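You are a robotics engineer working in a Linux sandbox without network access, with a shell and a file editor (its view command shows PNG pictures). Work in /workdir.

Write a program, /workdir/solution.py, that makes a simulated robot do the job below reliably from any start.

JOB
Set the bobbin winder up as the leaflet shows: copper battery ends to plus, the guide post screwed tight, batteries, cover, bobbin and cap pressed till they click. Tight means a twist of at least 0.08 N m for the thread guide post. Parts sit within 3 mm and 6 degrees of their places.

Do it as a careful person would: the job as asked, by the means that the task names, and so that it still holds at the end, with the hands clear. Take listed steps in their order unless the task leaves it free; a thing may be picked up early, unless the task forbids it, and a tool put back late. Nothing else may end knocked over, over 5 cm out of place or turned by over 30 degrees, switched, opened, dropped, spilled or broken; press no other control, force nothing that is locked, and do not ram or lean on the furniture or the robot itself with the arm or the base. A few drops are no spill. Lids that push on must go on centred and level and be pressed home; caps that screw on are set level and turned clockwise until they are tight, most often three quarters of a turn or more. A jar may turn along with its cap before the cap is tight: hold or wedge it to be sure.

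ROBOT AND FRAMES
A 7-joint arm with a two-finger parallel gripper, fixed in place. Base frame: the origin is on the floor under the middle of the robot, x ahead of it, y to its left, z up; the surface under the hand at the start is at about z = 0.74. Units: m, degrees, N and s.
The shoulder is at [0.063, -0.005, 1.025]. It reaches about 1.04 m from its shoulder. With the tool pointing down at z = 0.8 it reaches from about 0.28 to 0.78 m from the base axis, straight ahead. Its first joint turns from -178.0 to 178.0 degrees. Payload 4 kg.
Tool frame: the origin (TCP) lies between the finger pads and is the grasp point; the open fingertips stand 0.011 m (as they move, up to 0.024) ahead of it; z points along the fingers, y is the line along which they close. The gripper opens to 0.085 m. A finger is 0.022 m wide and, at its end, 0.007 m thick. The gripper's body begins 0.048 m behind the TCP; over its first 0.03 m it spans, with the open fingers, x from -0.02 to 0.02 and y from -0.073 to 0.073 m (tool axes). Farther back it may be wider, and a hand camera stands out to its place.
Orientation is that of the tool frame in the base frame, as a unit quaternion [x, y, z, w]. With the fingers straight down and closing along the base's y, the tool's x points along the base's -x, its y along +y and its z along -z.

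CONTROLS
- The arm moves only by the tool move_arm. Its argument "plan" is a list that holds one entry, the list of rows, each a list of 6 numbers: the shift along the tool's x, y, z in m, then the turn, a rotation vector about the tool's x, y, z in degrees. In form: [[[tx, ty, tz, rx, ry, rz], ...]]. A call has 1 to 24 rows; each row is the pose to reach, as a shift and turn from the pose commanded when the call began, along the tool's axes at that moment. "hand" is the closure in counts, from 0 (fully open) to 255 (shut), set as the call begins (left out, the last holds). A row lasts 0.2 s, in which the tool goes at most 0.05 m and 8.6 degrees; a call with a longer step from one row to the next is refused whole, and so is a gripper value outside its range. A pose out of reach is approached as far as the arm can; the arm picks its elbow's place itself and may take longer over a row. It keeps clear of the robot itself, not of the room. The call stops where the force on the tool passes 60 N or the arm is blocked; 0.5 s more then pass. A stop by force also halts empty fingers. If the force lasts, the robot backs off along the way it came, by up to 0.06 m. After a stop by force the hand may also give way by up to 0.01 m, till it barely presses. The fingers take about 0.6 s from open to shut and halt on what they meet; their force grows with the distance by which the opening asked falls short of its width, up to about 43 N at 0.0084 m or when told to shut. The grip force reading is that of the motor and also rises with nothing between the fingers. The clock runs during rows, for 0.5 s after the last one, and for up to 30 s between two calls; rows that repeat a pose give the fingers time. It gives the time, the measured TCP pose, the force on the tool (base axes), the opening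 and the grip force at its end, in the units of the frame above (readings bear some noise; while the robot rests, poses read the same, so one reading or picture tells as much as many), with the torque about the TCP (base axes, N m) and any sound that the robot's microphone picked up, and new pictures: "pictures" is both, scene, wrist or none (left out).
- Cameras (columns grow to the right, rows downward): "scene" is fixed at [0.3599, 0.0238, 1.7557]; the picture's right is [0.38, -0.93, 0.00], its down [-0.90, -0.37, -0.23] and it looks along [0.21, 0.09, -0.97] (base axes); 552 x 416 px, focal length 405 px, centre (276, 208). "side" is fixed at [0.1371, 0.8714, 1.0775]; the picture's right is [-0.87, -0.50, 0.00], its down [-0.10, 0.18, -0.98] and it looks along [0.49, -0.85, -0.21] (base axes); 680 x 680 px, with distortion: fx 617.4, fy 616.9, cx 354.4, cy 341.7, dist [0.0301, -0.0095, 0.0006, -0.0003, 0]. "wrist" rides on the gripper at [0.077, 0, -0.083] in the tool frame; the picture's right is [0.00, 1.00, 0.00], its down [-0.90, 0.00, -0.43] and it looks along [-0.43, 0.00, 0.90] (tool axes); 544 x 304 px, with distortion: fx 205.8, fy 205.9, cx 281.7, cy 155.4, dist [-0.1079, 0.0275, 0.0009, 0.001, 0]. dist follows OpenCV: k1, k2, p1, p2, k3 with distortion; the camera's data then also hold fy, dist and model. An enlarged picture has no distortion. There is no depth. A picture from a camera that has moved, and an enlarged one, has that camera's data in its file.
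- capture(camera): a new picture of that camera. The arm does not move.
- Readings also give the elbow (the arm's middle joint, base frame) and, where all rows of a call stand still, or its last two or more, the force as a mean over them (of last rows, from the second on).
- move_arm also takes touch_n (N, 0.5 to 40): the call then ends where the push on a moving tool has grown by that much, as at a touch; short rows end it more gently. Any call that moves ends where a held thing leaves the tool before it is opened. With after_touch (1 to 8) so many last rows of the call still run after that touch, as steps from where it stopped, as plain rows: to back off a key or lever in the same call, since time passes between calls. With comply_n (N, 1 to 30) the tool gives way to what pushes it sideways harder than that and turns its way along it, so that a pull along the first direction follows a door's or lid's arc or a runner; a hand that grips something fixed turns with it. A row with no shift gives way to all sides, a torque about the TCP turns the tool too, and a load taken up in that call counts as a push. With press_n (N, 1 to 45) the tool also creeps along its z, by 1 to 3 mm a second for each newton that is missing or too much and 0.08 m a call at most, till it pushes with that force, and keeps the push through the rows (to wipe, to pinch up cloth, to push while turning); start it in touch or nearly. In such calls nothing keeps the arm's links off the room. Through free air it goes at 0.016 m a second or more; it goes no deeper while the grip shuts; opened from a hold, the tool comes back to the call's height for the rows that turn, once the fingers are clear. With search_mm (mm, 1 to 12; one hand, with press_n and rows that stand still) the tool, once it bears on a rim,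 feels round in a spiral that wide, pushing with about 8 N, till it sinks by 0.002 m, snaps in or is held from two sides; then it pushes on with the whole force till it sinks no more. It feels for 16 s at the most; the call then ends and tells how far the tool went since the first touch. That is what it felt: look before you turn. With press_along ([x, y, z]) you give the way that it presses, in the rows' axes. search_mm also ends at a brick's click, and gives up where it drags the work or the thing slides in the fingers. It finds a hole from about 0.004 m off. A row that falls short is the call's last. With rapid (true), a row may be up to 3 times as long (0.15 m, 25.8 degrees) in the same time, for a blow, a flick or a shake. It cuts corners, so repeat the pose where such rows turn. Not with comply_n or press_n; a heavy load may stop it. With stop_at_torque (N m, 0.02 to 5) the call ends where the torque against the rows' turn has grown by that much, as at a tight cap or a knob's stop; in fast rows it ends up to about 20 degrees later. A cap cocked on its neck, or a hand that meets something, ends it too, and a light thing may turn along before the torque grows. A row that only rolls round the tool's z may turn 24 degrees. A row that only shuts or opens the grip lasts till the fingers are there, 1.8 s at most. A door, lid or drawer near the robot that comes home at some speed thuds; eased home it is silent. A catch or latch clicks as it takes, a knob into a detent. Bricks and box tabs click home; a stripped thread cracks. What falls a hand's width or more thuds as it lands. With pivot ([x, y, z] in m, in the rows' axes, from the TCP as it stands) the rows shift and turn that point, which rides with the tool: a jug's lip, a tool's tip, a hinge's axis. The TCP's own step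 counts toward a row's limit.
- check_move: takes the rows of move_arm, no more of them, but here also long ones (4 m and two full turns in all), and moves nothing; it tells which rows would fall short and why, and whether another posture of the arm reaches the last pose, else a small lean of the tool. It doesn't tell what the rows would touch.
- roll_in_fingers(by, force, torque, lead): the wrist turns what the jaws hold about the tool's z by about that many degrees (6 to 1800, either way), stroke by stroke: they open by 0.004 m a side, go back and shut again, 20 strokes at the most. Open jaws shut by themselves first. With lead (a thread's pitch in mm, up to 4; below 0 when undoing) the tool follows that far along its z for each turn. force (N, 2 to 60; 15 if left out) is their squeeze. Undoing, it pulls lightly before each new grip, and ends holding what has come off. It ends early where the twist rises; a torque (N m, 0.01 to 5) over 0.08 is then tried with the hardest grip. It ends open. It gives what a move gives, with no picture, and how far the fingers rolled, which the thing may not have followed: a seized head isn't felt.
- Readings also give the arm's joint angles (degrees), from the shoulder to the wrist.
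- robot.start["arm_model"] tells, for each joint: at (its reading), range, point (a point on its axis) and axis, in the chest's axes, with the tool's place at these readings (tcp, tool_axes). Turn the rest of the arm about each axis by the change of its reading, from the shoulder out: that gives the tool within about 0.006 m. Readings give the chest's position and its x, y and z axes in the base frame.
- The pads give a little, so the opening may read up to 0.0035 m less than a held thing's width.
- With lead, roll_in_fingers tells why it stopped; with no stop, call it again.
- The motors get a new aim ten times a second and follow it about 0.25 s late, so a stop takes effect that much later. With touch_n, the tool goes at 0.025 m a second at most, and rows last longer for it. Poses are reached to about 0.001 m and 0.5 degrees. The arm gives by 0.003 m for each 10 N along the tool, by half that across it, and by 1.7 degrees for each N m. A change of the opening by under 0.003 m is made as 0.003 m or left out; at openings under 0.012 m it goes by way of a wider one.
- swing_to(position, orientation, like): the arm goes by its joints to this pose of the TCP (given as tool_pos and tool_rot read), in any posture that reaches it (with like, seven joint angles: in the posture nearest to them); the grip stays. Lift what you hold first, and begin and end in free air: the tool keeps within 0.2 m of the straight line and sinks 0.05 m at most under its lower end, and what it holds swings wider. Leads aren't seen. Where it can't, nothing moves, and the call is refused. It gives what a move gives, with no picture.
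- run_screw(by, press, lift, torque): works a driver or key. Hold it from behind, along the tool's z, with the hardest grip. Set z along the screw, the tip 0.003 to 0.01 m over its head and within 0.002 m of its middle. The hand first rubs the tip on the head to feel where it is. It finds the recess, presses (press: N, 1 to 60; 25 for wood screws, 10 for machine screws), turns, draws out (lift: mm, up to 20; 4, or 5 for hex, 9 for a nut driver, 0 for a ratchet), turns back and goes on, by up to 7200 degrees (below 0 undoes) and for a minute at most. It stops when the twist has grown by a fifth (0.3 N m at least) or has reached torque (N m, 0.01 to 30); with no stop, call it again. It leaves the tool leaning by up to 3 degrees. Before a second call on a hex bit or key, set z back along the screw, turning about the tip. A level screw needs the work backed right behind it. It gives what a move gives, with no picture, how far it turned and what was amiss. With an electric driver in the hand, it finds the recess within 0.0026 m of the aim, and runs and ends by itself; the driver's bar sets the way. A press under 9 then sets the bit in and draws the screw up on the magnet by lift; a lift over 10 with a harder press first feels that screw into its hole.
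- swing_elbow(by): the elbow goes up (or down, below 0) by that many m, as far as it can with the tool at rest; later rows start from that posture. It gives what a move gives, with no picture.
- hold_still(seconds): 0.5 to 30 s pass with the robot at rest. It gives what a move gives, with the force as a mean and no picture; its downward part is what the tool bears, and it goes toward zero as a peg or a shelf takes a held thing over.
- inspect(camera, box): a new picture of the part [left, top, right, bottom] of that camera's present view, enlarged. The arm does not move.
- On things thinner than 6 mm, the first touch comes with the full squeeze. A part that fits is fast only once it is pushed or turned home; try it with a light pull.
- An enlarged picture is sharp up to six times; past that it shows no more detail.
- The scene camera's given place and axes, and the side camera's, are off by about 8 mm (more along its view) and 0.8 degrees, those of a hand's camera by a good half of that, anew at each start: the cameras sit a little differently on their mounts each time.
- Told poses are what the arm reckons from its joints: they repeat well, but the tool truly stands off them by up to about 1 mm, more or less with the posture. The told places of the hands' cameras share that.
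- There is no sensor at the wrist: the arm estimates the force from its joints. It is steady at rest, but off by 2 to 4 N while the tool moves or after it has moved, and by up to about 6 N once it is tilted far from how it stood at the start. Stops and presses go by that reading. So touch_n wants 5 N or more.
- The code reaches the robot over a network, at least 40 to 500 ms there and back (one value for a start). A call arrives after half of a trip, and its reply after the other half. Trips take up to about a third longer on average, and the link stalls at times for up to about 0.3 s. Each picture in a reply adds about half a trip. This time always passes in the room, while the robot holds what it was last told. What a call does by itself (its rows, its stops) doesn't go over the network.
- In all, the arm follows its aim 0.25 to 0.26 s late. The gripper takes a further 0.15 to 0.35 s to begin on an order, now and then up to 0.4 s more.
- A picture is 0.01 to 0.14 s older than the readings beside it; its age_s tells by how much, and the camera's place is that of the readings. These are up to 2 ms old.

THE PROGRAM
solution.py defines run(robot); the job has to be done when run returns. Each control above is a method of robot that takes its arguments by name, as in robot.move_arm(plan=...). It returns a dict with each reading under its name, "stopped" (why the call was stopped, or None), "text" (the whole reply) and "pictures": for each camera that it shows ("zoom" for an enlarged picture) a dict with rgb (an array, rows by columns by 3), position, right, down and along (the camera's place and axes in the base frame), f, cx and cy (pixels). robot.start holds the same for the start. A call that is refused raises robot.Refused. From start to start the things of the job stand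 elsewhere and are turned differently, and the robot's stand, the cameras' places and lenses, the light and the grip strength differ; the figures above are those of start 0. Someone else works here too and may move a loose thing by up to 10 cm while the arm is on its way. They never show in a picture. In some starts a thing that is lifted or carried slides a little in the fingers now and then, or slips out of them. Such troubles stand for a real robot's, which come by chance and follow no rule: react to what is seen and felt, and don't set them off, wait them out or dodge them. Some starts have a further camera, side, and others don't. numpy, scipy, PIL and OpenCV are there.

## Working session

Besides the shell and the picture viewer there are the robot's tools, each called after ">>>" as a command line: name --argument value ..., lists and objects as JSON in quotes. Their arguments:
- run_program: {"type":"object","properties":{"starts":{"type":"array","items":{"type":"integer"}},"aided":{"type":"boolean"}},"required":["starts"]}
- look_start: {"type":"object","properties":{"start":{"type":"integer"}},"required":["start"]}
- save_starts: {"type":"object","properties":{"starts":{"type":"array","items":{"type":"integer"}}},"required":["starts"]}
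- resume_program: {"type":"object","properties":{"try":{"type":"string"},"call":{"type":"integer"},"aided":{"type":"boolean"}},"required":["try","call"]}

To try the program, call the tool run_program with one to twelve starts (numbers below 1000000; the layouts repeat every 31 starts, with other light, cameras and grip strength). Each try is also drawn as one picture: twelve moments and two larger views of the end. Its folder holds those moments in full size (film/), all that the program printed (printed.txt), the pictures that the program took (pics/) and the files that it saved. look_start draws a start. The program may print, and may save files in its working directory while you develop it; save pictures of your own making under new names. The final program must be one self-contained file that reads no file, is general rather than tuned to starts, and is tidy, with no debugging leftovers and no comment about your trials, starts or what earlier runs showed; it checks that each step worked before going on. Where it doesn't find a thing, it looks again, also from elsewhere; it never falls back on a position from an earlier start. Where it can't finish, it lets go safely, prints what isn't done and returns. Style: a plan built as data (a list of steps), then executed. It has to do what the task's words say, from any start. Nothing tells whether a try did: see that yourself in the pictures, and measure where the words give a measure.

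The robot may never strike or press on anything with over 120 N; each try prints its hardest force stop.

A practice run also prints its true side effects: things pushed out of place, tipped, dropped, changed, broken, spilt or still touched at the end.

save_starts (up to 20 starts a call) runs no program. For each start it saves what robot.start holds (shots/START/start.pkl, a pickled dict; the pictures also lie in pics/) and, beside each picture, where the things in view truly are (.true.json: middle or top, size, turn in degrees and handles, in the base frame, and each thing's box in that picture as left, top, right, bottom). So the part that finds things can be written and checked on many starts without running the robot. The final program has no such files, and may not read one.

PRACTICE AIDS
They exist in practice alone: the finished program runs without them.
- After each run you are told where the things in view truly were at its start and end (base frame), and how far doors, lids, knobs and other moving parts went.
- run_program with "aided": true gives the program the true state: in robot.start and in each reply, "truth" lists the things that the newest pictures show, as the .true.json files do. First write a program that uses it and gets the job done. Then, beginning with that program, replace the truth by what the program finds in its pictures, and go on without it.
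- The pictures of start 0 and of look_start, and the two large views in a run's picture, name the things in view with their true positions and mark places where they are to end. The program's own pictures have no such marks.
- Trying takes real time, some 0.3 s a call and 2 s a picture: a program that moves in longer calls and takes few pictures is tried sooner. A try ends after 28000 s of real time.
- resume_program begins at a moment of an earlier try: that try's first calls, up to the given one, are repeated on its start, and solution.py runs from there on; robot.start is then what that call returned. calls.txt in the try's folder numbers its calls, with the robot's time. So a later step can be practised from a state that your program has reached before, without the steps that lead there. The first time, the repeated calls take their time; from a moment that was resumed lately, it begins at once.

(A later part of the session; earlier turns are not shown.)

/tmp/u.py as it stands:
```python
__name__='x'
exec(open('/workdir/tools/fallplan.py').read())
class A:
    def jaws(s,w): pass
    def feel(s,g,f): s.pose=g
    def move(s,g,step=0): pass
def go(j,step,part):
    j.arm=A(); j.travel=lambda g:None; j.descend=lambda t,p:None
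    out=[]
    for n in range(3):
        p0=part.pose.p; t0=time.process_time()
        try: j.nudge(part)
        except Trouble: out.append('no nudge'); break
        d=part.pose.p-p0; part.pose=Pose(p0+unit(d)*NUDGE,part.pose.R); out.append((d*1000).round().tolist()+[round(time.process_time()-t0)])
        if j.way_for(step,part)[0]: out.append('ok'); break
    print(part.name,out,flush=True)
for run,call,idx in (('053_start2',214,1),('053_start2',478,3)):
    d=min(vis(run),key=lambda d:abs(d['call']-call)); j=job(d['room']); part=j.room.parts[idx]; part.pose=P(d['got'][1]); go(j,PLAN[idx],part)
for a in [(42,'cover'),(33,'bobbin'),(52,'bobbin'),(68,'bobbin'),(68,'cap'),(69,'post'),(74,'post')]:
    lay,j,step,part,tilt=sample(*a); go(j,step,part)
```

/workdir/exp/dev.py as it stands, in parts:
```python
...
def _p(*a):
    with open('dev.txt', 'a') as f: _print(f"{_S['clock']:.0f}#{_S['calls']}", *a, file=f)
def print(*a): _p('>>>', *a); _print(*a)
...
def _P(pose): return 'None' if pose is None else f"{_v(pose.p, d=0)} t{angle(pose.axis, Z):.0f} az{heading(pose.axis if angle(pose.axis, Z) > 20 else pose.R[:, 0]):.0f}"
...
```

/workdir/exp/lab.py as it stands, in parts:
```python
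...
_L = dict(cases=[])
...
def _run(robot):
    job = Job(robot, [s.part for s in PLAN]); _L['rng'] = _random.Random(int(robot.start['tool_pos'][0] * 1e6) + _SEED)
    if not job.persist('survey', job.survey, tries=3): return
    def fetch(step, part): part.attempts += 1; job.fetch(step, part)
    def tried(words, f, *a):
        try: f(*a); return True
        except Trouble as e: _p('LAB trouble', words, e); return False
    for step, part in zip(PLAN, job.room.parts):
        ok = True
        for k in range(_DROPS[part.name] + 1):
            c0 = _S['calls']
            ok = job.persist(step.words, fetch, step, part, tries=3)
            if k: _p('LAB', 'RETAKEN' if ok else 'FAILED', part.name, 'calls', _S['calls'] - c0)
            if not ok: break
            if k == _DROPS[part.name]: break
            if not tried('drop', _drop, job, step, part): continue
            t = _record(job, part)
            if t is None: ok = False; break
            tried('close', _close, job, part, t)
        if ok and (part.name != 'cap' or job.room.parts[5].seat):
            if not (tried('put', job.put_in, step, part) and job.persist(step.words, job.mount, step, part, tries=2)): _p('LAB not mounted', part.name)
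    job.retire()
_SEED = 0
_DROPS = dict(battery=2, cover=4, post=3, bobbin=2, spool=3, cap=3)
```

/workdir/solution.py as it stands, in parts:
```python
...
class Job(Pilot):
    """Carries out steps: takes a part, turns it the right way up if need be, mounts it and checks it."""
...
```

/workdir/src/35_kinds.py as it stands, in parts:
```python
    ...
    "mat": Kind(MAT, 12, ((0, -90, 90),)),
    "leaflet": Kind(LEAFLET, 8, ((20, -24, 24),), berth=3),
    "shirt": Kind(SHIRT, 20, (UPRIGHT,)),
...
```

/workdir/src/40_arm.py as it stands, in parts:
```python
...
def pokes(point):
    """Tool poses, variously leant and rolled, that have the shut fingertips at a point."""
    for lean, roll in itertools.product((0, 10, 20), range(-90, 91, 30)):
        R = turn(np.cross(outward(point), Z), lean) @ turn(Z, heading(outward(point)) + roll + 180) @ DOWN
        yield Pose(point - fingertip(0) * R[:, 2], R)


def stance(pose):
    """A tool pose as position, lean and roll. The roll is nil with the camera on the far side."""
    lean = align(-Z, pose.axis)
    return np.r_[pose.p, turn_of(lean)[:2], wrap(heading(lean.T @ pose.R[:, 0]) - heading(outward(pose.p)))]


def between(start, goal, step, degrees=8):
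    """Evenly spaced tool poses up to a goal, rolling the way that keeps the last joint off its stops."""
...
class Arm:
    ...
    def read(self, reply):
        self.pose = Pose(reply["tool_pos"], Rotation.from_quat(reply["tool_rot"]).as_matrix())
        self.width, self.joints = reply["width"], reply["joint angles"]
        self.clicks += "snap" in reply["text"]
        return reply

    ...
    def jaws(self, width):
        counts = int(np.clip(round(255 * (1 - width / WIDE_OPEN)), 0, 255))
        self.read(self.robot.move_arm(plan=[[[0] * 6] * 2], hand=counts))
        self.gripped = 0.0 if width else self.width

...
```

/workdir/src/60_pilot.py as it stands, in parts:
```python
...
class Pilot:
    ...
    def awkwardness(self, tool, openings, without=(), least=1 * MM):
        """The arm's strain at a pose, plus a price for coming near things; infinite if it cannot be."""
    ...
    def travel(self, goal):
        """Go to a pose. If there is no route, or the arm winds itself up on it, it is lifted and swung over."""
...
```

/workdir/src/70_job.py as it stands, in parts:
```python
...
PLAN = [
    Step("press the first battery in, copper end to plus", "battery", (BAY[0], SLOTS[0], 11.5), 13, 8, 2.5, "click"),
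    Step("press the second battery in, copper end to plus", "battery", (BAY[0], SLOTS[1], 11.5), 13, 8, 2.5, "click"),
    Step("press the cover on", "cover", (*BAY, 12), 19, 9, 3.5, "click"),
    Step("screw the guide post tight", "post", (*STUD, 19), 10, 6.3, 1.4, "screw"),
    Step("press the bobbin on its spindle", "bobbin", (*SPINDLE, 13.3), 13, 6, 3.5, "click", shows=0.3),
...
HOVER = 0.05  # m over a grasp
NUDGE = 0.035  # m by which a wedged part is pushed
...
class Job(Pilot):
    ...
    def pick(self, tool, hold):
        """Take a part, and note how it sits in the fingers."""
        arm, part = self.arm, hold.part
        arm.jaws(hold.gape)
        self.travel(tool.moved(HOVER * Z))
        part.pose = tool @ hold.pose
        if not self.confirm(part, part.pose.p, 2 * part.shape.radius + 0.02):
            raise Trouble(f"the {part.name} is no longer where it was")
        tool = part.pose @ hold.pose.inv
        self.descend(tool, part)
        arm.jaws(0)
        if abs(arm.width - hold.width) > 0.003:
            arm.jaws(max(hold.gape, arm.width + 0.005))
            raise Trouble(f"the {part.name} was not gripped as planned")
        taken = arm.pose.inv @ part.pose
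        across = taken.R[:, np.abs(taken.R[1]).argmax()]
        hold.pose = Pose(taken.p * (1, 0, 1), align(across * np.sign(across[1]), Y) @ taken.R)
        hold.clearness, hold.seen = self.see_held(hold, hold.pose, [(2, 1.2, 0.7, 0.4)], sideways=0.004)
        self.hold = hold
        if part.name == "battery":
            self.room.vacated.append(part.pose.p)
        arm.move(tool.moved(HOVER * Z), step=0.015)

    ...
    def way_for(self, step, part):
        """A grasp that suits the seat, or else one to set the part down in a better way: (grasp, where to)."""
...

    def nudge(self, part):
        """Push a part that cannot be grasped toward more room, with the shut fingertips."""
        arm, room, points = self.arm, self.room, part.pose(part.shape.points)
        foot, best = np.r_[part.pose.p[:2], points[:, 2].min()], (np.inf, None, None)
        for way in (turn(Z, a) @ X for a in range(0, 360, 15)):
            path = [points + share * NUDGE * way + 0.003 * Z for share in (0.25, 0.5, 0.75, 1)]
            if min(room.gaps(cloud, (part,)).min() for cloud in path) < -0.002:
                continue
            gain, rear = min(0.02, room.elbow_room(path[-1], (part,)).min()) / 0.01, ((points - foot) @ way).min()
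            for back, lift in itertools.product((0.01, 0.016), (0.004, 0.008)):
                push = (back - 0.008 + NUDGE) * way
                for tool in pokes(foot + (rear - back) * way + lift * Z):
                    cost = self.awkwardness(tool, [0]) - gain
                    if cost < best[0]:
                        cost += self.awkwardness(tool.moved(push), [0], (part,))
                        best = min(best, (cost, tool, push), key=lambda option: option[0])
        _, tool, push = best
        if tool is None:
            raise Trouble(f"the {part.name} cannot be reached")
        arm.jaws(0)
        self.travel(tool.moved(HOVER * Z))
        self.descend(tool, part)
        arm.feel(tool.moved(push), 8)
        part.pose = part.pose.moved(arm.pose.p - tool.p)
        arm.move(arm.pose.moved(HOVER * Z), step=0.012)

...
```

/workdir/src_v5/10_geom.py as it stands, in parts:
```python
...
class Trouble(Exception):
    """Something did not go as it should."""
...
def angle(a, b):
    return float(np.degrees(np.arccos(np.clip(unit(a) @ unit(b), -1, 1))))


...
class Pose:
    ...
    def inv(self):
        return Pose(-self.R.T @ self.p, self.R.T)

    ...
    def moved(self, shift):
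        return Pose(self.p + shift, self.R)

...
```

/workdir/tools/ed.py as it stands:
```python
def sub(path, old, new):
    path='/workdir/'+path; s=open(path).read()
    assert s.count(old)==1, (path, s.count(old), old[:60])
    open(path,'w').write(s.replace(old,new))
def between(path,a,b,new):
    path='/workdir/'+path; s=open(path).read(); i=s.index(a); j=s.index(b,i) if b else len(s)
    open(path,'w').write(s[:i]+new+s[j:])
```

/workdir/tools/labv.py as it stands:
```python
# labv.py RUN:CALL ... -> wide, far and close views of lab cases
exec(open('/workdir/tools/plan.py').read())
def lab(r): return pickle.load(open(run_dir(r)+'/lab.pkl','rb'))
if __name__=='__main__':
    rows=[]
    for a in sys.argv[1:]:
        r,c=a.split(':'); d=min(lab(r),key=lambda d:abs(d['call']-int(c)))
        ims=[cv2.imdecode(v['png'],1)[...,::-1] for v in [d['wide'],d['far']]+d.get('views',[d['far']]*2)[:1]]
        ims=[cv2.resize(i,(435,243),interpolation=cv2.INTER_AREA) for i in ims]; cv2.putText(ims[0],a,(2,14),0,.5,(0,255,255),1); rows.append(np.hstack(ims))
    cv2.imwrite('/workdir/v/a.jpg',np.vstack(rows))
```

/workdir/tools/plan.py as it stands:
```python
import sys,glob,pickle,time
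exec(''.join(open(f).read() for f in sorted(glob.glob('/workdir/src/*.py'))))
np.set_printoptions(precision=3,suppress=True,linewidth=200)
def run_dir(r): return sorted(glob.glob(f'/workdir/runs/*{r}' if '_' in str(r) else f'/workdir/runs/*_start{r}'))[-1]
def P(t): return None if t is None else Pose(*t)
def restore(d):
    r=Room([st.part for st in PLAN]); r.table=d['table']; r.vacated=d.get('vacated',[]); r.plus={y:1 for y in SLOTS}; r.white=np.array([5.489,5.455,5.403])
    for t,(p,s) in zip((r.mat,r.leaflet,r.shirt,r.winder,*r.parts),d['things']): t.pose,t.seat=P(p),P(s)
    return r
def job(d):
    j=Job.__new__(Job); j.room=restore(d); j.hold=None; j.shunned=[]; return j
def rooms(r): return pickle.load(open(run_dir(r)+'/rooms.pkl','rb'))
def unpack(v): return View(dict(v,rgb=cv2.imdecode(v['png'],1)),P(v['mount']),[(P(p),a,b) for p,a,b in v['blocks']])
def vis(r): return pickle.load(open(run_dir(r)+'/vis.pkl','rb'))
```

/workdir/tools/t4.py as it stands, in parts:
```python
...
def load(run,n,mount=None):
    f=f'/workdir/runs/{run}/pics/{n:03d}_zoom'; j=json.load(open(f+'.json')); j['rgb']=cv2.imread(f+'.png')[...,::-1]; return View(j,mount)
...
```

```bash
cd /workdir && python - <<'E'
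exec(open('tools/ed.py').read())
sub('src/40_arm.py','itertools.product((0, 10, 20), range(-90, 91, 30))','itertools.product((0, 10, 20), range(-90, 91, 15))')
between('src/70_job.py','    def nudge(self','        arm.jaws(0)\n        self.travel(tool.moved(HOVER * Z))\n        self.descend','''    def nudges(self, part):
        """The ways to push a part with the shut fingertips, as (cost, tool pose, push); more room costs less."""
        points = part.pose(part.shape.points)
        foot = np.r_[part.pose.p[:2], points[:, 2].min()]
        for R in (turn(Z, a) for a in range(0, 360, 15)):
            way = R[:, 0]
            gaps = [self.room.gaps(points + k / 4 * NUDGE * way + 0.003 * Z, (part,)) for k in (1, 2, 3, 4)]
            if min(map(min, gaps)) > -0.002:
                crowding, rear = np.maximum(0, 1 - gaps[-1] / 0.025).sum(), ((points - foot) @ way).min()
                for offset in itertools.product((rear - 0.011, rear - 0.016), (-0.005, 0, 0.005), (0.005, 0.009)):
                    push = (NUDGE + rear - offset[0] - 0.008) * way
                    for tool in pokes(foot + R @ offset):
                        cost = self.awkwardness(tool, [0])
                        if cost < np.inf:
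                            yield 3 * crowding + cost + self.awkwardness(tool.moved(push), [0], (part,)), tool, push

    def nudge(self, part):
        """Push a part that cannot be grasped toward more room."""
        arm = self.arm
        cost, tool, push = min(self.nudges(part), key=lambda option: option[0], default=(np.inf, None, None))
        if cost == np.inf:
            raise Trouble(f"the {part.name} cannot be reached")
''')
E
OMP_NUM_THREADS=1 timeout 575 python /tmp/u.py
```

```text
battery [[0.0, -43.0, 0.0, 7], 'no nudge']
post ['no nudge']
cover [[27.0, -27.0, 0.0, 19], 'ok']
bobbin ['no nudge']
bobbin [[-37.0, 21.0, 0.0, 21], 'ok']
bobbin [[-21.0, 37.0, 0.0, 25], [-21.0, 37.0, 0.0, 24], 'ok']
cap [[30.0, -30.0, 0.0, 27], 'ok']
post [[43.0, 0.0, 0.0, 24], 'ok']
post [[-42.0, -11.0, 0.0, 24], 'ok']
```

```bash
cd /workdir && python - <<'E'
exec(open('tools/ed.py').read())
sub('src/35_kinds.py','((20, -24, 24),), berth=3)','((20, -24, 24),), berth=-1)')
E
cat > /tmp/u2.py <<'E'
exec(open('/tmp/u.py').read().split('for run,call')[0])
for run,call,idx in (('053_start2',214,1),('053_start2',478,3)):
    d=min(vis(run),key=lambda d:abs(d['call']-call)); j=job(d['room']); part=j.room.parts[idx]; part.pose=P(d['got'][1])
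    g,s=j.way_for(PLAN[idx],part); print(g and (stance(g[0]),g[1].width,g[1].gape), s and angle(s[0].axis,Z))
    if not g: go(j,PLAN[idx],part)
E
OMP_NUM_THREADS=1 timeout 575 python /tmp/u2.py
python - <<'E'
exec(open('/workdir/tools/plan.py').read())
import re
# spread of the leaflet estimate between runs of one layout
from collections import defaultdict
D=defaultdict(list)
for f in sorted(glob.glob('/workdir/runs/0[2-5]*/rooms.pkl')):
    try: d=pickle.load(open(f,'rb'))[0]
    except Exception: continue
    if d['things'][2-1][0] is not None: D[int(f.split('start')[1].split('/')[0])%31].append(P(d['things'][1][0]))
out=[]
for k,v in D.items():
    if len(v)>1:
        x=np.array([[v[0].inv(p([0,y,0]))[0] for y in (-.2,.2)] for p in v])*1000; out.append(np.ptp(x,axis=0).max().round(1))
print(sorted(map(float,out)))
E
```

```text
(array([  0.689,   0.262,   0.767,  -2.442, -14.8  , -32.001]), 0.05, 0.055) 90.0
None None
post ['no nudge']
[0.1, 0.3, 0.4, 0.5, 0.5, 0.5, 0.6, 0.8, 1.0, 1.1, 1.2, 1.2, 1.2, 1.3, 1.3, 1.3, 1.7, 1.7, 2.1, 2.1, 2.2, 3.2]
```

```bash
cd /workdir && python - <<'E'
exec(open('tools/ed.py').read())
sub('exp/lab.py','fetch, step, part, tries=3)','fetch, step, part, tries=5)')
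sub('exp/lab.py','_SEED = 0\n','''_wf = Job.way_for
def _wf2(s, step, part):
    if _L.pop('nudge', False) and part.pose.p[2] < s.room.winder.pose.p[2]: _p('LAB forced nudge', part.name, _P(part.pose)); return None, None
    return _wf(s, step, part)
Job.way_for = _wf2
_SEED = 0
''')
sub('exp/lab.py',"            tried('close', _close, job, part, t)\n","            tried('close', _close, job, part, t)\n            _L['nudge'] = _L['rng'].random() < 0.25\n")
E
cat src/*.py exp/dev.py exp/lab.py > solution.py; awk 'length > 120 {print FILENAME": "FNR}' src/*.py
cat > tools/labsum.sh <<'E'
for d in runs/$1_*; do echo == $d; grep -E "LAB|>>>|CRASH" $d/dev.txt | cut -c1-110 | awk '{ if ($0 ~ /RETAKEN/) {n++; if ($NF>70 || x) printf "%s%s -> ok %s\n", l, x, $NF; x=""} else if ($0 ~ /tilt/) {l=$0} else if ($0 ~ /FAILED|lost|CRASH|not mounted/) {printf "%s%s\n  !! %s\n", l, x, $0; x=""} else if ($0 !~ /forced/) {x=x "\n     " $0} } END {print n, "retaken", x}'; done
E
```

```text
(no output)
```

>>> run_program --starts '[4,5,6,7,8,9]' --aided true

```text
start 4: the program ran to its end; ended at 2573 s after 1301 calls; force stops 0; side effects: none; picture: runs/054_start4/film.png
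truly, at the start (base frame, m): bobbin winder middle [0.546, 0.077, 0.791], turned -17.0 degrees; winding spool middle [0.673, 0.422, 0.761], turned 161.0 degrees; battery middle [0.513, -0.07, 0.756], turned -90.0 degrees; battery middle [0.563, -0.07, 0.756], turned -90.0 degrees; battery cover middle [0.682, -0.055, 0.761], turned -77.0 degrees; thread guide post middle [0.711, 0.082, 0.757], turned -25.0 degrees; empty bobbin middle [0.681, 0.317, 0.755], turned -170.0 degrees; spool cap middle [0.555, 0.183, 0.757], turned 89.0 degrees; bobbin winder board middle [0.587, 0.12, 0.746], turned -90.0 degrees
truly, at the end (base frame, m): bobbin winder middle [0.547, 0.077, 0.791], turned -17.0 degrees; winding spool middle [0.512, 0.309, 0.77], turned -161.0 degrees; battery middle [0.597, 0.077, 0.79], turned -17.0 degrees; battery middle [0.589, 0.053, 0.79], turned -17.0 degrees; battery cover middle [0.51, 0.135, 0.801], turned 26.0 degrees; thread guide post middle [0.476, 0.072, 0.798], turned -35.0 degrees; empty bobbin middle [0.528, 0.058, 0.793], turned -40.0 degrees; spool cap middle [0.702, 0.033, 0.757], turned -56.0 degrees; bobbin winder board middle [0.587, 0.12, 0.746], turned -90.0 degrees; bobbin winder leaflet middle [0.877, 0.256, 0.873], turned -86.0 degrees
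press the cover on: the cover is no longer where it was
press the cover on: the cover is no longer where it was
press the cover on: the cover is no longer where it was
press the cover on: the cover is no longer where it was
press the cover on: the cover is no longer where it was
screw the guide post tight: the post cannot be reached
put the spool on its pin: the spool is no longer where it was
put the spool on its pin: the spool could not be brought to lie the right way
put the spool on its pin: the spool could not be brought to lie the right way
put the spool on its pin: the spool could not be brought to lie the right way
put the spool on its pin: the spool could not be brought to lie the right way

start 5: the program ran to its end; ended at 1864 s after 1161 calls; force stops 0; side effects: bw cover on the floor; bw guide on the floor; picture: runs/054_start5/film.png
truly, at the start (base frame, m): bobbin winder middle [0.565, 0.2, 0.791], turned -90.0 degrees; winding spool middle [0.469, 0.396, 0.77], turned -126.0 degrees; battery middle [0.51, 0.011, 0.756], turned -90.0 degrees; battery middle [0.56, 0.01, 0.756], turned -90.0 degrees; battery cover middle [0.682, 0.046, 0.761], turned 132.0 degrees; thread guide post middle [0.723, 0.238, 0.751], turned 17.0 degrees; empty bobbin middle [0.475, 0.117, 0.755], turned 77.0 degrees; spool cap middle [0.426, 0.16, 0.748], turned 30.0 degrees; bobbin winder board middle [0.585, 0.2, 0.746], turned -90.0 degrees
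truly, at the end (base frame, m): bobbin winder middle [0.565, 0.2, 0.791], turned -90.0 degrees; winding spool middle [0.589, 0.253, 0.8], turned -115.0 degrees; battery middle [0.175, 0.101, 0.053], turned -160.0 degrees; battery middle [0.609, 0.128, 0.786], turned -91.0 degrees; battery cover middle [0.637, 0.216, 0.012], turned 34.0 degrees; thread guide post middle [0.212, 0.116, 0.011], turned 108.0 degrees; empty bobbin middle [0.541, 0.213, 0.793], turned -21.0 degrees; spool cap middle [0.171, 0.122, 0.054], turned -85.0 degrees; bobbin winder board middle [0.585, 0.2, 0.746], turned -90.0 degrees; bobbin winder leaflet middle [0.855, 0.37, 0.873], turned -88.0 degrees
press the bobbin on its spindle: the bobbin was not found
press the bobbin on its spindle: the bobbin is no longer where it was
press the bobbin on its spindle: the bobbin was not found
press the bobbin on its spindle: the bobbin was not found
put the spool on its pin: the fingers met something on the way to the spool
press the cap on: the cap was not found
press the cap on: the cap was not found
press the cap on: the cap was not found
press the cap on: the cap was not found
press the cap on: the cap was not found

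start 6: the program ran to its end; ended at 1959 s after 981 calls; force stops 0; side effects: bw cap on the floor; picture: runs/054_start6/film.png
truly, at the start (base frame, m): bobbin winder middle [0.601, 0.128, 0.791], turned 178.0 degrees; winding spool middle [0.661, 0.481, 0.755], turned -171.0 degrees; battery middle [0.513, -0.02, 0.756], turned -90.0 degrees; battery middle [0.563, -0.02, 0.756], turned -90.0 degrees; battery cover middle [0.512, 0.259, 0.761], turned 71.0 degrees; thread guide post middle [0.44, 0.248, 0.751], turned -168.0 degrees; empty bobbin middle [0.433, 0.12, 0.746], turned 54.0 degrees; spool cap middle [0.712, 0.235, 0.755], turned 10.0 degrees; bobbin winder board middle [0.587, 0.17, 0.746], turned -90.0 degrees
truly, at the end (base frame, m): bobbin winder middle [0.601, 0.128, 0.791], turned 178.0 degrees; winding spool middle [0.653, 0.102, 0.8], turned 101.0 degrees; battery middle [0.553, 0.115, 0.79], turned 178.0 degrees; battery middle [0.554, 0.141, 0.79], turned 178.0 degrees; battery cover middle [0.553, 0.128, 0.791], turned 178.0 degrees; thread guide post middle [0.831, 0.079, 0.75], turned 34.0 degrees; empty bobbin middle [0.614, 0.152, 0.793], turned -38.0 degrees; spool cap middle [0.01, 0.8, 0.011], turned -153.0 degrees; bobbin winder board middle [0.587, 0.17, 0.746], turned -90.0 degrees; bobbin winder leaflet middle [0.901, 0.31, 0.873], turned -88.0 degrees
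press the second battery in, copper end to plus: the battery is no longer where it was
press the second battery in, copper end to plus: the part has slipped out of the fingers
press the cover on: the cover has shifted in the fingers
screw the guide post tight: the part has slipped out of the fingers
screw the guide post tight: the post is no longer where it was
screw the guide post tight: the post is no longer where it was
screw the guide post tight: the fingers met something on the way to the post
screw the guide post tight: the fingers met something on the way to the post
screw the guide post tight: no clear route was found

start 7: the program ran to its end; ended at 2300 s after 1040 calls; force stops 0; side effects: none; picture: runs/054_start7/film.png
truly, at the start (base frame, m): bobbin winder middle [0.691, 0.169, 0.791], turned 132.0 degrees; winding spool middle [0.804, 0.407, 0.755], turned 90.0 degrees; battery middle [0.592, -0.033, 0.756], turned -88.0 degrees; battery middle [0.642, -0.031, 0.756], turned -88.0 degrees; battery cover middle [0.491, -0.036, 0.752], turned 6.0 degrees; thread guide post middle [0.695, 0.314, 0.76], turned -67.0 degrees; empty bobbin middle [0.477, 0.278, 0.746], turned -142.0 degrees; spool cap middle [0.553, 0.168, 0.757], turned -55.0 degrees
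truly, at the end (base frame, m): bobbin winder middle [0.691, 0.167, 0.791], turned 131.0 degrees; winding spool middle [0.707, 0.111, 0.8], turned 134.0 degrees; battery middle [0.668, 0.21, 0.79], turned 131.0 degrees; battery middle [0.648, 0.193, 0.79], turned 131.0 degrees; battery cover middle [0.8, 0.183, 0.779], turned -178.0 degrees; thread guide post middle [0.754, 0.134, 0.798], turned -155.0 degrees; empty bobbin middle [0.717, 0.173, 0.793], turned 118.0 degrees; spool cap middle [0.707, 0.112, 0.83], turned 102.0 degrees; bobbin winder board middle [0.659, 0.16, 0.746], turned -88.0 degrees; bobbin winder leaflet middle [0.923, 0.291, 0.873], turned -91.0 degrees
press the cover on: the cover was not gripped as planned
press the cover on: the cover cannot be reached
press the cover on: the cover cannot be reached
press the cover on: the cover cannot be reached
press the cover on: the cover cannot be reached

start 8: the program ran to its end; ended at 2660 s after 1467 calls; force stops 0; side effects: none; picture: runs/054_start8/film.png
truly, at the start (base frame, m): bobbin winder middle [0.638, 0.023, 0.791], turned 7.0 degrees; winding spool middle [0.425, 0.313, 0.755], turned 103.0 degrees; battery middle [0.518, -0.113, 0.756], turned -90.0 degrees; battery middle [0.568, -0.113, 0.756], turned -90.0 degrees; battery cover middle [0.482, -0.023, 0.761], turned -156.0 degrees; thread guide post middle [0.695, 0.149, 0.76], turned -44.0 degrees; empty bobbin middle [0.443, 0.178, 0.746], turned -103.0 degrees; spool cap middle [0.597, 0.144, 0.757], turned -179.0 degrees; bobbin winder board middle [0.591, 0.077, 0.746], turned -90.0 degrees
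truly, at the end (base frame, m): bobbin winder middle [0.638, 0.024, 0.791], turned 6.0 degrees; winding spool middle [0.584, 0.042, 0.8], turned 101.0 degrees; battery middle [0.684, 0.044, 0.79], turned 6.0 degrees; battery middle [0.687, 0.018, 0.79], turned 6.0 degrees; battery cover middle [0.685, 0.031, 0.791], turned -174.0 degrees; thread guide post middle [0.575, -0.009, 0.798], turned -25.0 degrees; empty bobbin middle [0.616, -0.062, 0.759], turned 137.0 degrees; spool cap middle [0.584, 0.043, 0.83], turned 165.0 degrees; bobbin winder board middle [0.591, 0.077, 0.746], turned -90.0 degrees; bobbin winder leaflet middle [0.864, 0.178, 0.873], turned -90.0 degrees
press the second battery in, copper end to plus: the part has slipped out of the fingers
press the cover on: the cover has shifted in the fingers
press the bobbin on its spindle: the bobbin was not found
press the bobbin on its spindle: the bobbin was not found
press the bobbin on its spindle: the bobbin is no longer where it was
press the bobbin on its spindle: the bobbin is no longer where it was
press the bobbin on its spindle: the bobbin is no longer where it was

start 9: the program ran to its end; ended at 3259 s after 1614 calls; force stops 0; side effects: none; picture: runs/054_start9/film.png
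truly, at the start (base frame, m): bobbin winder middle [0.665, 0.123, 0.791], turned 39.0 degrees; winding spool middle [0.764, 0.304, 0.77], turned 167.0 degrees; battery middle [0.569, -0.059, 0.756], turned -92.0 degrees; battery middle [0.619, -0.061, 0.756], turned -92.0 degrees; battery cover middle [0.612, -0.161, 0.758], turned 50.0 degrees; thread guide post middle [0.489, 0.043, 0.751], turned -96.0 degrees; empty bobbin middle [0.544, 0.377, 0.755], turned 88.0 degrees; spool cap middle [0.705, 0.464, 0.748], turned 25.0 degrees; bobbin winder board middle [0.65, 0.128, 0.746], turned -92.0 degrees
truly, at the end (base frame, m): bobbin winder middle [0.666, 0.123, 0.791], turned 39.0 degrees; winding spool middle [0.609, 0.11, 0.8], turned -150.0 degrees; battery middle [0.71, 0.145, 0.79], turned 39.0 degrees; battery middle [0.694, 0.165, 0.79], turned 38.0 degrees; battery cover middle [0.702, 0.155, 0.791], turned 39.0 degrees; thread guide post middle [0.63, 0.062, 0.798], turned -108.0 degrees; empty bobbin middle [0.726, 0.151, 0.809], turned 121.0 degrees; spool cap middle [0.61, 0.109, 0.83], turned 29.0 degrees; bobbin winder board middle [0.651, 0.128, 0.746], turned -92.0 degrees; bobbin winder leaflet middle [0.918, 0.309, 0.873], turned -88.0 degrees
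press the cover on: a pose was out of reach
press the bobbin on its spindle: the bobbin was not found
press the bobbin on its spindle: the bobbin was not found
press the bobbin on its spindle: the bobbin was not found
press the bobbin on its spindle: the bobbin was not found
press the bobbin on its spindle: the bobbin was not found
```

```bash
cd /workdir; bash tools/labsum.sh 054 | uniq -f1 | cut -c1-120; grep -h -A2 "nudge (" runs/054_*/dev.txt | grep -E "nudge \(|recognise [a-z]+ 0" | cut -c1-110 | head -40
```

```text
== runs/054_start4
750#389 LAB cover (509 135 801) tilt 45 W (-54 44 22)
     816#411 >>> press the cover on: the cover is no longer where it was
  !! 892#442 LAB FAILED cover calls 49
1084#547 LAB post (455 19 751) tilt 90 W (-72 -82 -29)
     1102#558 >>> screw the guide post tight: the post cannot be reached -> ok 41
2281#1157 LAB cap (609 60 801) tilt 156 W (64 2 22)
     1747#837 >>> put the spool on its pin: the spool is no longer where it was
     1886#917 >>> put the spool on its pin: the spool could not be brought to lie the right way
     2251#1136 >>> put the spool on its pin: the spool could not be brought to lie the right way -> ok 60
15 retaken 
== runs/054_start5

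  !! 100#68 LAB lost battery

  !! 129#87 LAB lost battery

  !! 160#106 LAB lost cover
232#146 LAB post (502 97 765) tilt 0 W (105 -62 -14)
  !! 277#172 LAB lost post
1045#676 LAB bobbin (593 157 785) tilt 0 W (44 29 6)
     351#253 >>> press the bobbin on its spindle: the bobbin was not found
     574#383 >>> press the bobbin on its spindle: the bobbin is no longer where it was
     706#470 >>> press the bobbin on its spindle: the bobbin was not found
     837#554 >>> press the bobbin on its spindle: the bobbin was not found -> ok 16
1245#805 LAB spool (647 181 764) tilt 90 W (19 82 -15)
     1278#821 >>> put the spool on its pin: the fingers met something on the way to the spool -> ok 64
6 retaken 
     1476#956 >>> press the cap on: the cap was not found
== runs/054_start6
286#169 LAB battery (602 192 756) tilt 20 W (1 -63 -22)
     339#184 >>> press the second battery in, copper end to plus: the battery is no longer where it was -> ok 32
393#213 LAB battery (733 223 747) tilt 145 W (-129 -98 -31)
     435#234 >>> press the second battery in, copper end to plus: the part has slipped out of the fingers -> ok 53
615#331 LAB cover (624 114 813) tilt 90 W (-23 14 34)
     703#371 >>> press the cover on: the cover has shifted in the fingers -> ok 72
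1149#582 LAB post (565 198 759) tilt 78 W (39 -68 -20)
     1069#540 >>> screw the guide post tight: the part has slipped out of the fingers -> ok 33
1239#627 LAB post (793 73 750) tilt 77 W (-193 50 -29)
     1344#656 >>> screw the guide post tight: the post is no longer where it was
     1410#678 >>> screw the guide post tight: the fingers met something on the way to the post
     1481#698 >>> screw the guide post tight: no clear route was found
  !! 1481#698 LAB FAILED post calls 67
1691#833 LAB spool (627 94 794) tilt 90 W (-27 34 15)
     1814#889 LAB trouble drop the part has slipped out of the fingers -> ok 15
1851#912 LAB spool (684 76 800) tilt 0 W (-84 51 21)
  !! 1959#981 LAB lost cap
14 retaken 
== runs/054_start7
842#399 LAB cover (800 168 773) tilt 146 W (-74 -80 -5)
     884#417 >>> press the cover on: the cover was not gripped as planned
     902#426 >>> press the cover on: the cover cannot be reached
  !! 999#438 LAB FAILED cover calls 35
17 retaken 
== runs/054_start8
289#184 LAB battery (635 -22 786) tilt 125 W (-8 -44 7)
     338#203 >>> press the second battery in, copper end to plus: the part has slipped out of the fingers -> ok 51
611#346 LAB cover (695 233 761) tilt 180 W (81 202 -17)
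     656#367 >>> press the cover on: the cover has shifted in the fingers -> ok 52
1537#765 LAB bobbin (616 -62 759) tilt 90 W (-30 -84 -20)
     1687#878 >>> press the bobbin on its spindle: the bobbin was not found
     1986#1075 >>> press the bobbin on its spindle: the bobbin is no longer where it was
  !! 2105#1139 LAB FAILED bobbin calls 370
17 retaken 
== runs/054_start9
599#307 LAB cover (597 238 761) tilt 180 W (18 132 -18)
     656#332 >>> press the cover on: a pose was out of reach -> ok 81
1636#761 LAB bobbin (725 151 809) tilt 0 W (64 -15 29)
     1698#805 >>> press the bobbin on its spindle: the bobbin was not found
  !! 2419#1223 LAB FAILED bobbin calls 458
17 retaken 
189#113 nudge (725 48 826) t11 r-88 by (-27.4 -18.7 4.6) [17s]
194#117 recognise battery 0.53 (726 51 751) t82 az125 err(0.8 -0.8 0.2) tt36 
200#121 recognise battery 0.79 (726 52 751) t80 az123 err(0.8 -0.5 0.3) tt36 
322#181 nudge (546 161 832) t0 r-33 by (-42.2 11.7 0.1) [25s]
326#185 recognise battery 0.86 (513 175 756) t90 az165 err(1.8 0.6 0.4) tt45 
1278#617 nudge (428 13 823) t0 r7 by (0.3 -42.8 0.3) [16s]
1281#621 recognise post 0.76 (433 -13 751) t90 az-116 err(1.1 -0.2 0.0) tt90 [8s]
1697#802 nudge (426 55 825) t0 r-9 by (-10.4 -40.8 0.4) [19s]
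1700#806 recognise bobbin 0.98 (431 40 746) t0 az1 err(-1.5 -29.2 -0.4) tt180 
1706#810 recognise bobbin 0.97 (432 40 746) t0 az-0 err(-1.5 -29.3 -0.4) tt180 
900#459 nudge (545 276 833) t0 r-12 by (43.0 0.5 0.5) [28s]
903#463 recognise cover 0.78 (590 288 763) t180 az151 err(0.6 0.6 2.1) tt180 [11s]
918#467 recognise cover 0.79 (589 288 763) t179 az110 err(0.3 0.5 1.9) tt180 [9s]
1302#644 nudge (799 70 822) t10 r-76 by (41.3 10.7 -0.3) [22s]
1309#649 recognise post 0.69 (812 89 751) t77 az123 err(1.0 1.4 0.8) tt78 [7s]
1320#653 recognise post 0.65 (812 89 751) t77 az123 err(0.5 1.3 0.6) tt78 [6s]
430#209 nudge (586 146 832) t0 r4 by (11.4 -41.7 0.2) [27s]
433#213 recognise battery 0.84 (596 115 756) t90 az120 err(-0.7 -0.4 0.3) tt9 
570#273 nudge (572 300 832) t0 r-2 by (21.4 37.2 -0.0) [30s]
573#277 recognise cover 0.77 (602 325 762) t180 az-175 err(-1.2 -0.2 1.3) tt180 [8s]
585#281 recognise cover 0.75 (601 325 761) t180 az-156 err(-1.8 -0.5 0.3) tt180 [10s]
1900#828 nudge (569 138 831) t0 r-11 by (-10.8 -40.7 0.7) [24s]
1904#832 recognise spool 0.89 (566 111 765) t90 az-2 err(-0.2 -0.4 1.0) tt90 [4s]
1912#836 recognise spool 0.86 (566 111 765) t90 az178 err(-0.3 -0.4 1.0) tt90 [5s]
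2197#984 nudge (713 253 832) t0 r14 by (-3.4 14.5 1.3) [31s]
2201#988 recognise cap 0.91 (704 266 757) t0 az-16 err(-0.9 -0.2 -0.2) tt0 [5s]
1090#587 nudge (523 84 832) t0 r-35 by (11.8 41.6 0.5) [25s]
1094#591 recognise post 0.72 (533 99 760) t90 az140 err(0.3 0.1 0.2) tt90 [8s]
1105#595 recognise post 0.71 (533 99 760) t90 az140 err(0.3 0.1 -0.0) tt90 [7s]
510#256 nudge (544 27 836) t1 r3 by (15.0 -19.8 4.7) [37s]
513#260 recognise battery 0.88 (549 17 756) t90 az-136 err(-0.0 0.5 0.3) tt117 
520#264 recognise battery 0.85 (549 17 756) t90 az-136 err(-0.1 0.6 -0.1) tt117 [4s]
2519#1260 nudge (614 198 832) t0 r14 by (-41.8 -10.8 0.1) [27s]
2523#1264 recognise spool 0.79 (592 177 765) t90 az123 err(0.4 0.8 0.8) tt90 [4s]
2532#1268 recognise spool 0.79 (593 177 765) t90 az123 err(0.6 0.7 0.8) tt90 [4s]
2742#1365 nudge (570 6 832) t0 r35 by (11.4 -41.8 0.2) [21s]
2746#1369 recognise spool 0.86 (591 -12 765) t90 az40 err(0.3 0.0 0.5) tt90 
2754#1373 recognise spool 0.85 (591 -12 764) t90 az40 err(0.2 -0.0 0.3) tt90 
3108#1543 nudge (595 172 832) t0 r-63 by (21.4 37.8 1.0) [24s]
3113#1547 recognise cap 0.85 (608 190 757) t176 az38 err(0.8 0.7 0.3) tt180 [6s]
```

```bash
cd /workdir && sed -n '1,/^574#383/p' runs/054_start5/dev.txt | cut -c1-170 | head -70; python tools/labv.py 054_start4:389 054_start8:765 054_start9:761 054_start6:627
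```

```text
8#1 swing (525 270 1120) t14 r-0 from q(-23 14 -59 88 12 84 144) to q(28 21 -2 69 1 76 -1) 
8#2 recognise mat 0.84 (583 204 739) t0 az-1  
10#4 recognise leaflet 0.60 (759 372 739) t20 az2  
12#7 seek winder 79 (563 204 767) t0 az-91 err(-2.1 4.1 -24.0) tt0 [4s]
40#21 feel 6N touch goal(0.1 0.1 34.9) 
43#23 touch_deck 779.2 seen 767.2 
46#25 confirm winder True 0.88 (-0.2 -0.2 0.0) 0.0 
46#25 calibrate 0.88 mount (-0.4 3.4 -10.8) (0.1 0.5 0.0) table 740.2 W (565 201 779) t0 az-91 err(-0.3 0.9 -11.8) tt0 plus [1, 1] white -0.11 
49#27 recognise leaflet 0.62 (759 369 740) t20 az2  
51#31 seek cover 0 79 (681 47 761) t0 az132 err(-0.7 0.7 0.2) tt0 
54#34 seek spool 82 (469 397 770) t0 az-6 err(-0.5 1.2 0.3) tt0 
56#37 seek battery 73 (509 12 756) t90 az-91 err(-1.0 0.8 0.4) tt9 
59#40 seek battery 80 (559 11 756) t90 az-90 err(-1.3 1.4 0.4) tt9 
61#43 seek post 82 (722 239 751) t90 az107 err(-0.5 0.7 0.2) tt90 [4s]
67#46 seek cap 98 (425 161 748) t0 az-9 err(-0.8 1.3 0.2) tt0 
70#49 seek bobbin 98 (475 118 754) t0 az1 err(-0.5 0.9 -0.9) tt0 
70#49 survey shirt (781 -222 740) t0 az0 [19s]
76#53 recognise battery 0.80 (509 12 756) t90 az-91 err(-0.6 0.9 0.1) tt9 
76#53 way_for battery direct (509 12 776) t0 r88 slant90 w14/25 
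83#56 confirm battery True 0.93 (-0.2 -0.4 -0.0) 0.3 
90#61 pick 0.96 d(0.2 -0.4 -0.1) 0.0 w14.4 
95#64 !! hold_still ['heard: thud, thud'] w 0.0199 q (10 37 -14 89 11 55 62)
100#68 LAB lost battery
105#72 recognise battery 0.78 (559 11 756) t90 az-91 err(-0.7 1.5 -0.0) tt9 
105#72 way_for battery direct (559 11 776) t0 r88 slant90 w14/25 
112#75 confirm battery True 0.92 (-0.3 -0.3 -0.0) 0.2 
118#80 pick 0.96 d(0.0 -0.5 -0.2) -0.0 w14.4 
129#87 LAB lost battery
133#91 recognise cover 0.85 (682 47 762) t0 az132 err(-0.3 1.1 0.7) tt0 
133#91 way_for cover direct (682 47 777) t0 r-52 slant0 w55/66 
139#94 confirm cover True 0.80 (0.5 -0.5 0.1) 0.2 
146#99 pick 0.92 d(0.9 -0.6 -1.0) -0.1 w55.4 
152#101 MOVED spool cap (425 160 748) (170 122 54)
152#101 !! move_arm ['heard: thud, thud'] w 0.0612 q (5 38 -23 87 16 58 57)
153#102 !! hold_still ['heard: thud'] w 0.0612 q (5 38 -23 87 16 58 57)
160#106 LAB lost cover
164#110 recognise post 0.79 (723 239 751) t90 az108 err(-0.3 0.7 0.1) tt90 
164#110 way_for post via mat (720 246 776) t25 r87 slant65 w22/26 [9s]
182#113 confirm post True 0.89 (-0.1 -0.1 -0.1) -0.4 
188#118 pick 0.85 d(-0.6 -0.5 1.1) 0.1 w21.1 
195#120 raise_elbow True 3.4s q(-54 85 -63 84 -1 36 100) to q(-30 65 -11 85 -69 61 144) 
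195#121 check_hold 0.77 d(1.0 -0.4 -0.5) 0.2 w21.1 
199#123 feel 6N touch goal(-0.1 -0.5 9.9) 
203#125 set_down (668 43 825) t64 r62 
207#127 raise_elbow True 1.5s q(20 48 37 71 -29 68 24) to q(12 45 20 71 -16 65 15) 
209#130 recognise post 0.73 (679 67 765) t0 az4 err(0.0 1.1 0.0) tt0 
209#130 way_for post direct (679 67 791) t0 r-7 slant0 w22/33 
215#133 confirm post True 0.73 (-0.2 0.2 -0.0) -3.9 
221#138 pick 0.69 d(-0.1 -0.7 0.6) 0.0 w21.8 
232#146 LAB post (502 97 765) tilt 0 W (105 -62 -14)
239#153 seek post 82 (502 99 765) t0 az8 err(-0.3 1.6 0.2) tt0 [5s]
249#157 recognise post 0.69 (502 98 765) t0 az-160 err(0.3 0.9 0.2) tt0 [9s]
249#157 way_for post direct (502 98 791) t0 r21 slant0 w22/33 
261#160 confirm post True 0.77 (-0.3 0.4 -0.0) -1.9 
267#165 pick 0.65 d(-0.1 -0.6 0.4) 0.0 w21.5 
267#165 LAB RETAKEN post calls 15
270#167 MOVED empty bobbin (475 117 755) (450 115 750)
273#169 !! move_arm ['heard: thud, thud'] w 0.0273 q (27 34 14 87 -9 60 19)
277#172 LAB lost post
281#176 recognise bobbin 0.23 (454 109 750) t35 az151 err(3.7 -5.8 0.1) tt90 
281#176 recognise split (0.0 1.1 -0.0) 
314#216 seek bobbin 27 31 18 30 25 20 45 25 45 26 32 29 24 25 26 26 18 22 32 32 30 37 23 19 25 41 25 28 29 19 (569 161 802) t86 az178 err(119.1 45.9 51.8) tt90 [17s]
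322#220 recognise bobbin 0.20 (576 166 795) t35 az148 err(126.4 51.3 45.1) tt90 
351#253 seek FAILED bobbin 31 22 29 31 32 23 33 27 24 25 25 23 27 33 28 30 22 25 18 23 23 40 18
351#253 >>> press the bobbin on its spindle: the bobbin was not found
408#293 seek bobbin 18 32 31 28 33 29 33 26 27 31 44 30 27 30 27 28 13 29 31 30 39 22 26 21 34 39 28 22 28 15 (449 118 751) t83 az166 err(-1.4 2.7 1.1) tt90 [49s]
424#297 recognise bobbin 0.42 (450 116 750) t90 az172 err(-0.1 0.9 0.5) tt90 
424#297 recognise split (0.1 0.8 0.0) 
480#337 seek bobbin 22 33 20 27 24 19 43 26 31 25 41 29 24 25 26 26 8 26 37 31 36 41 35 23 34 44 24 19 28 18 (580 134 790) t90 az-1 err(129.9 19.5 39.6) tt90 [46s]
495#341 recognise bobbin 0.22 (578 133 801) t35 az-170 err(128.1 18.2 51.1) tt90 [6s]
```

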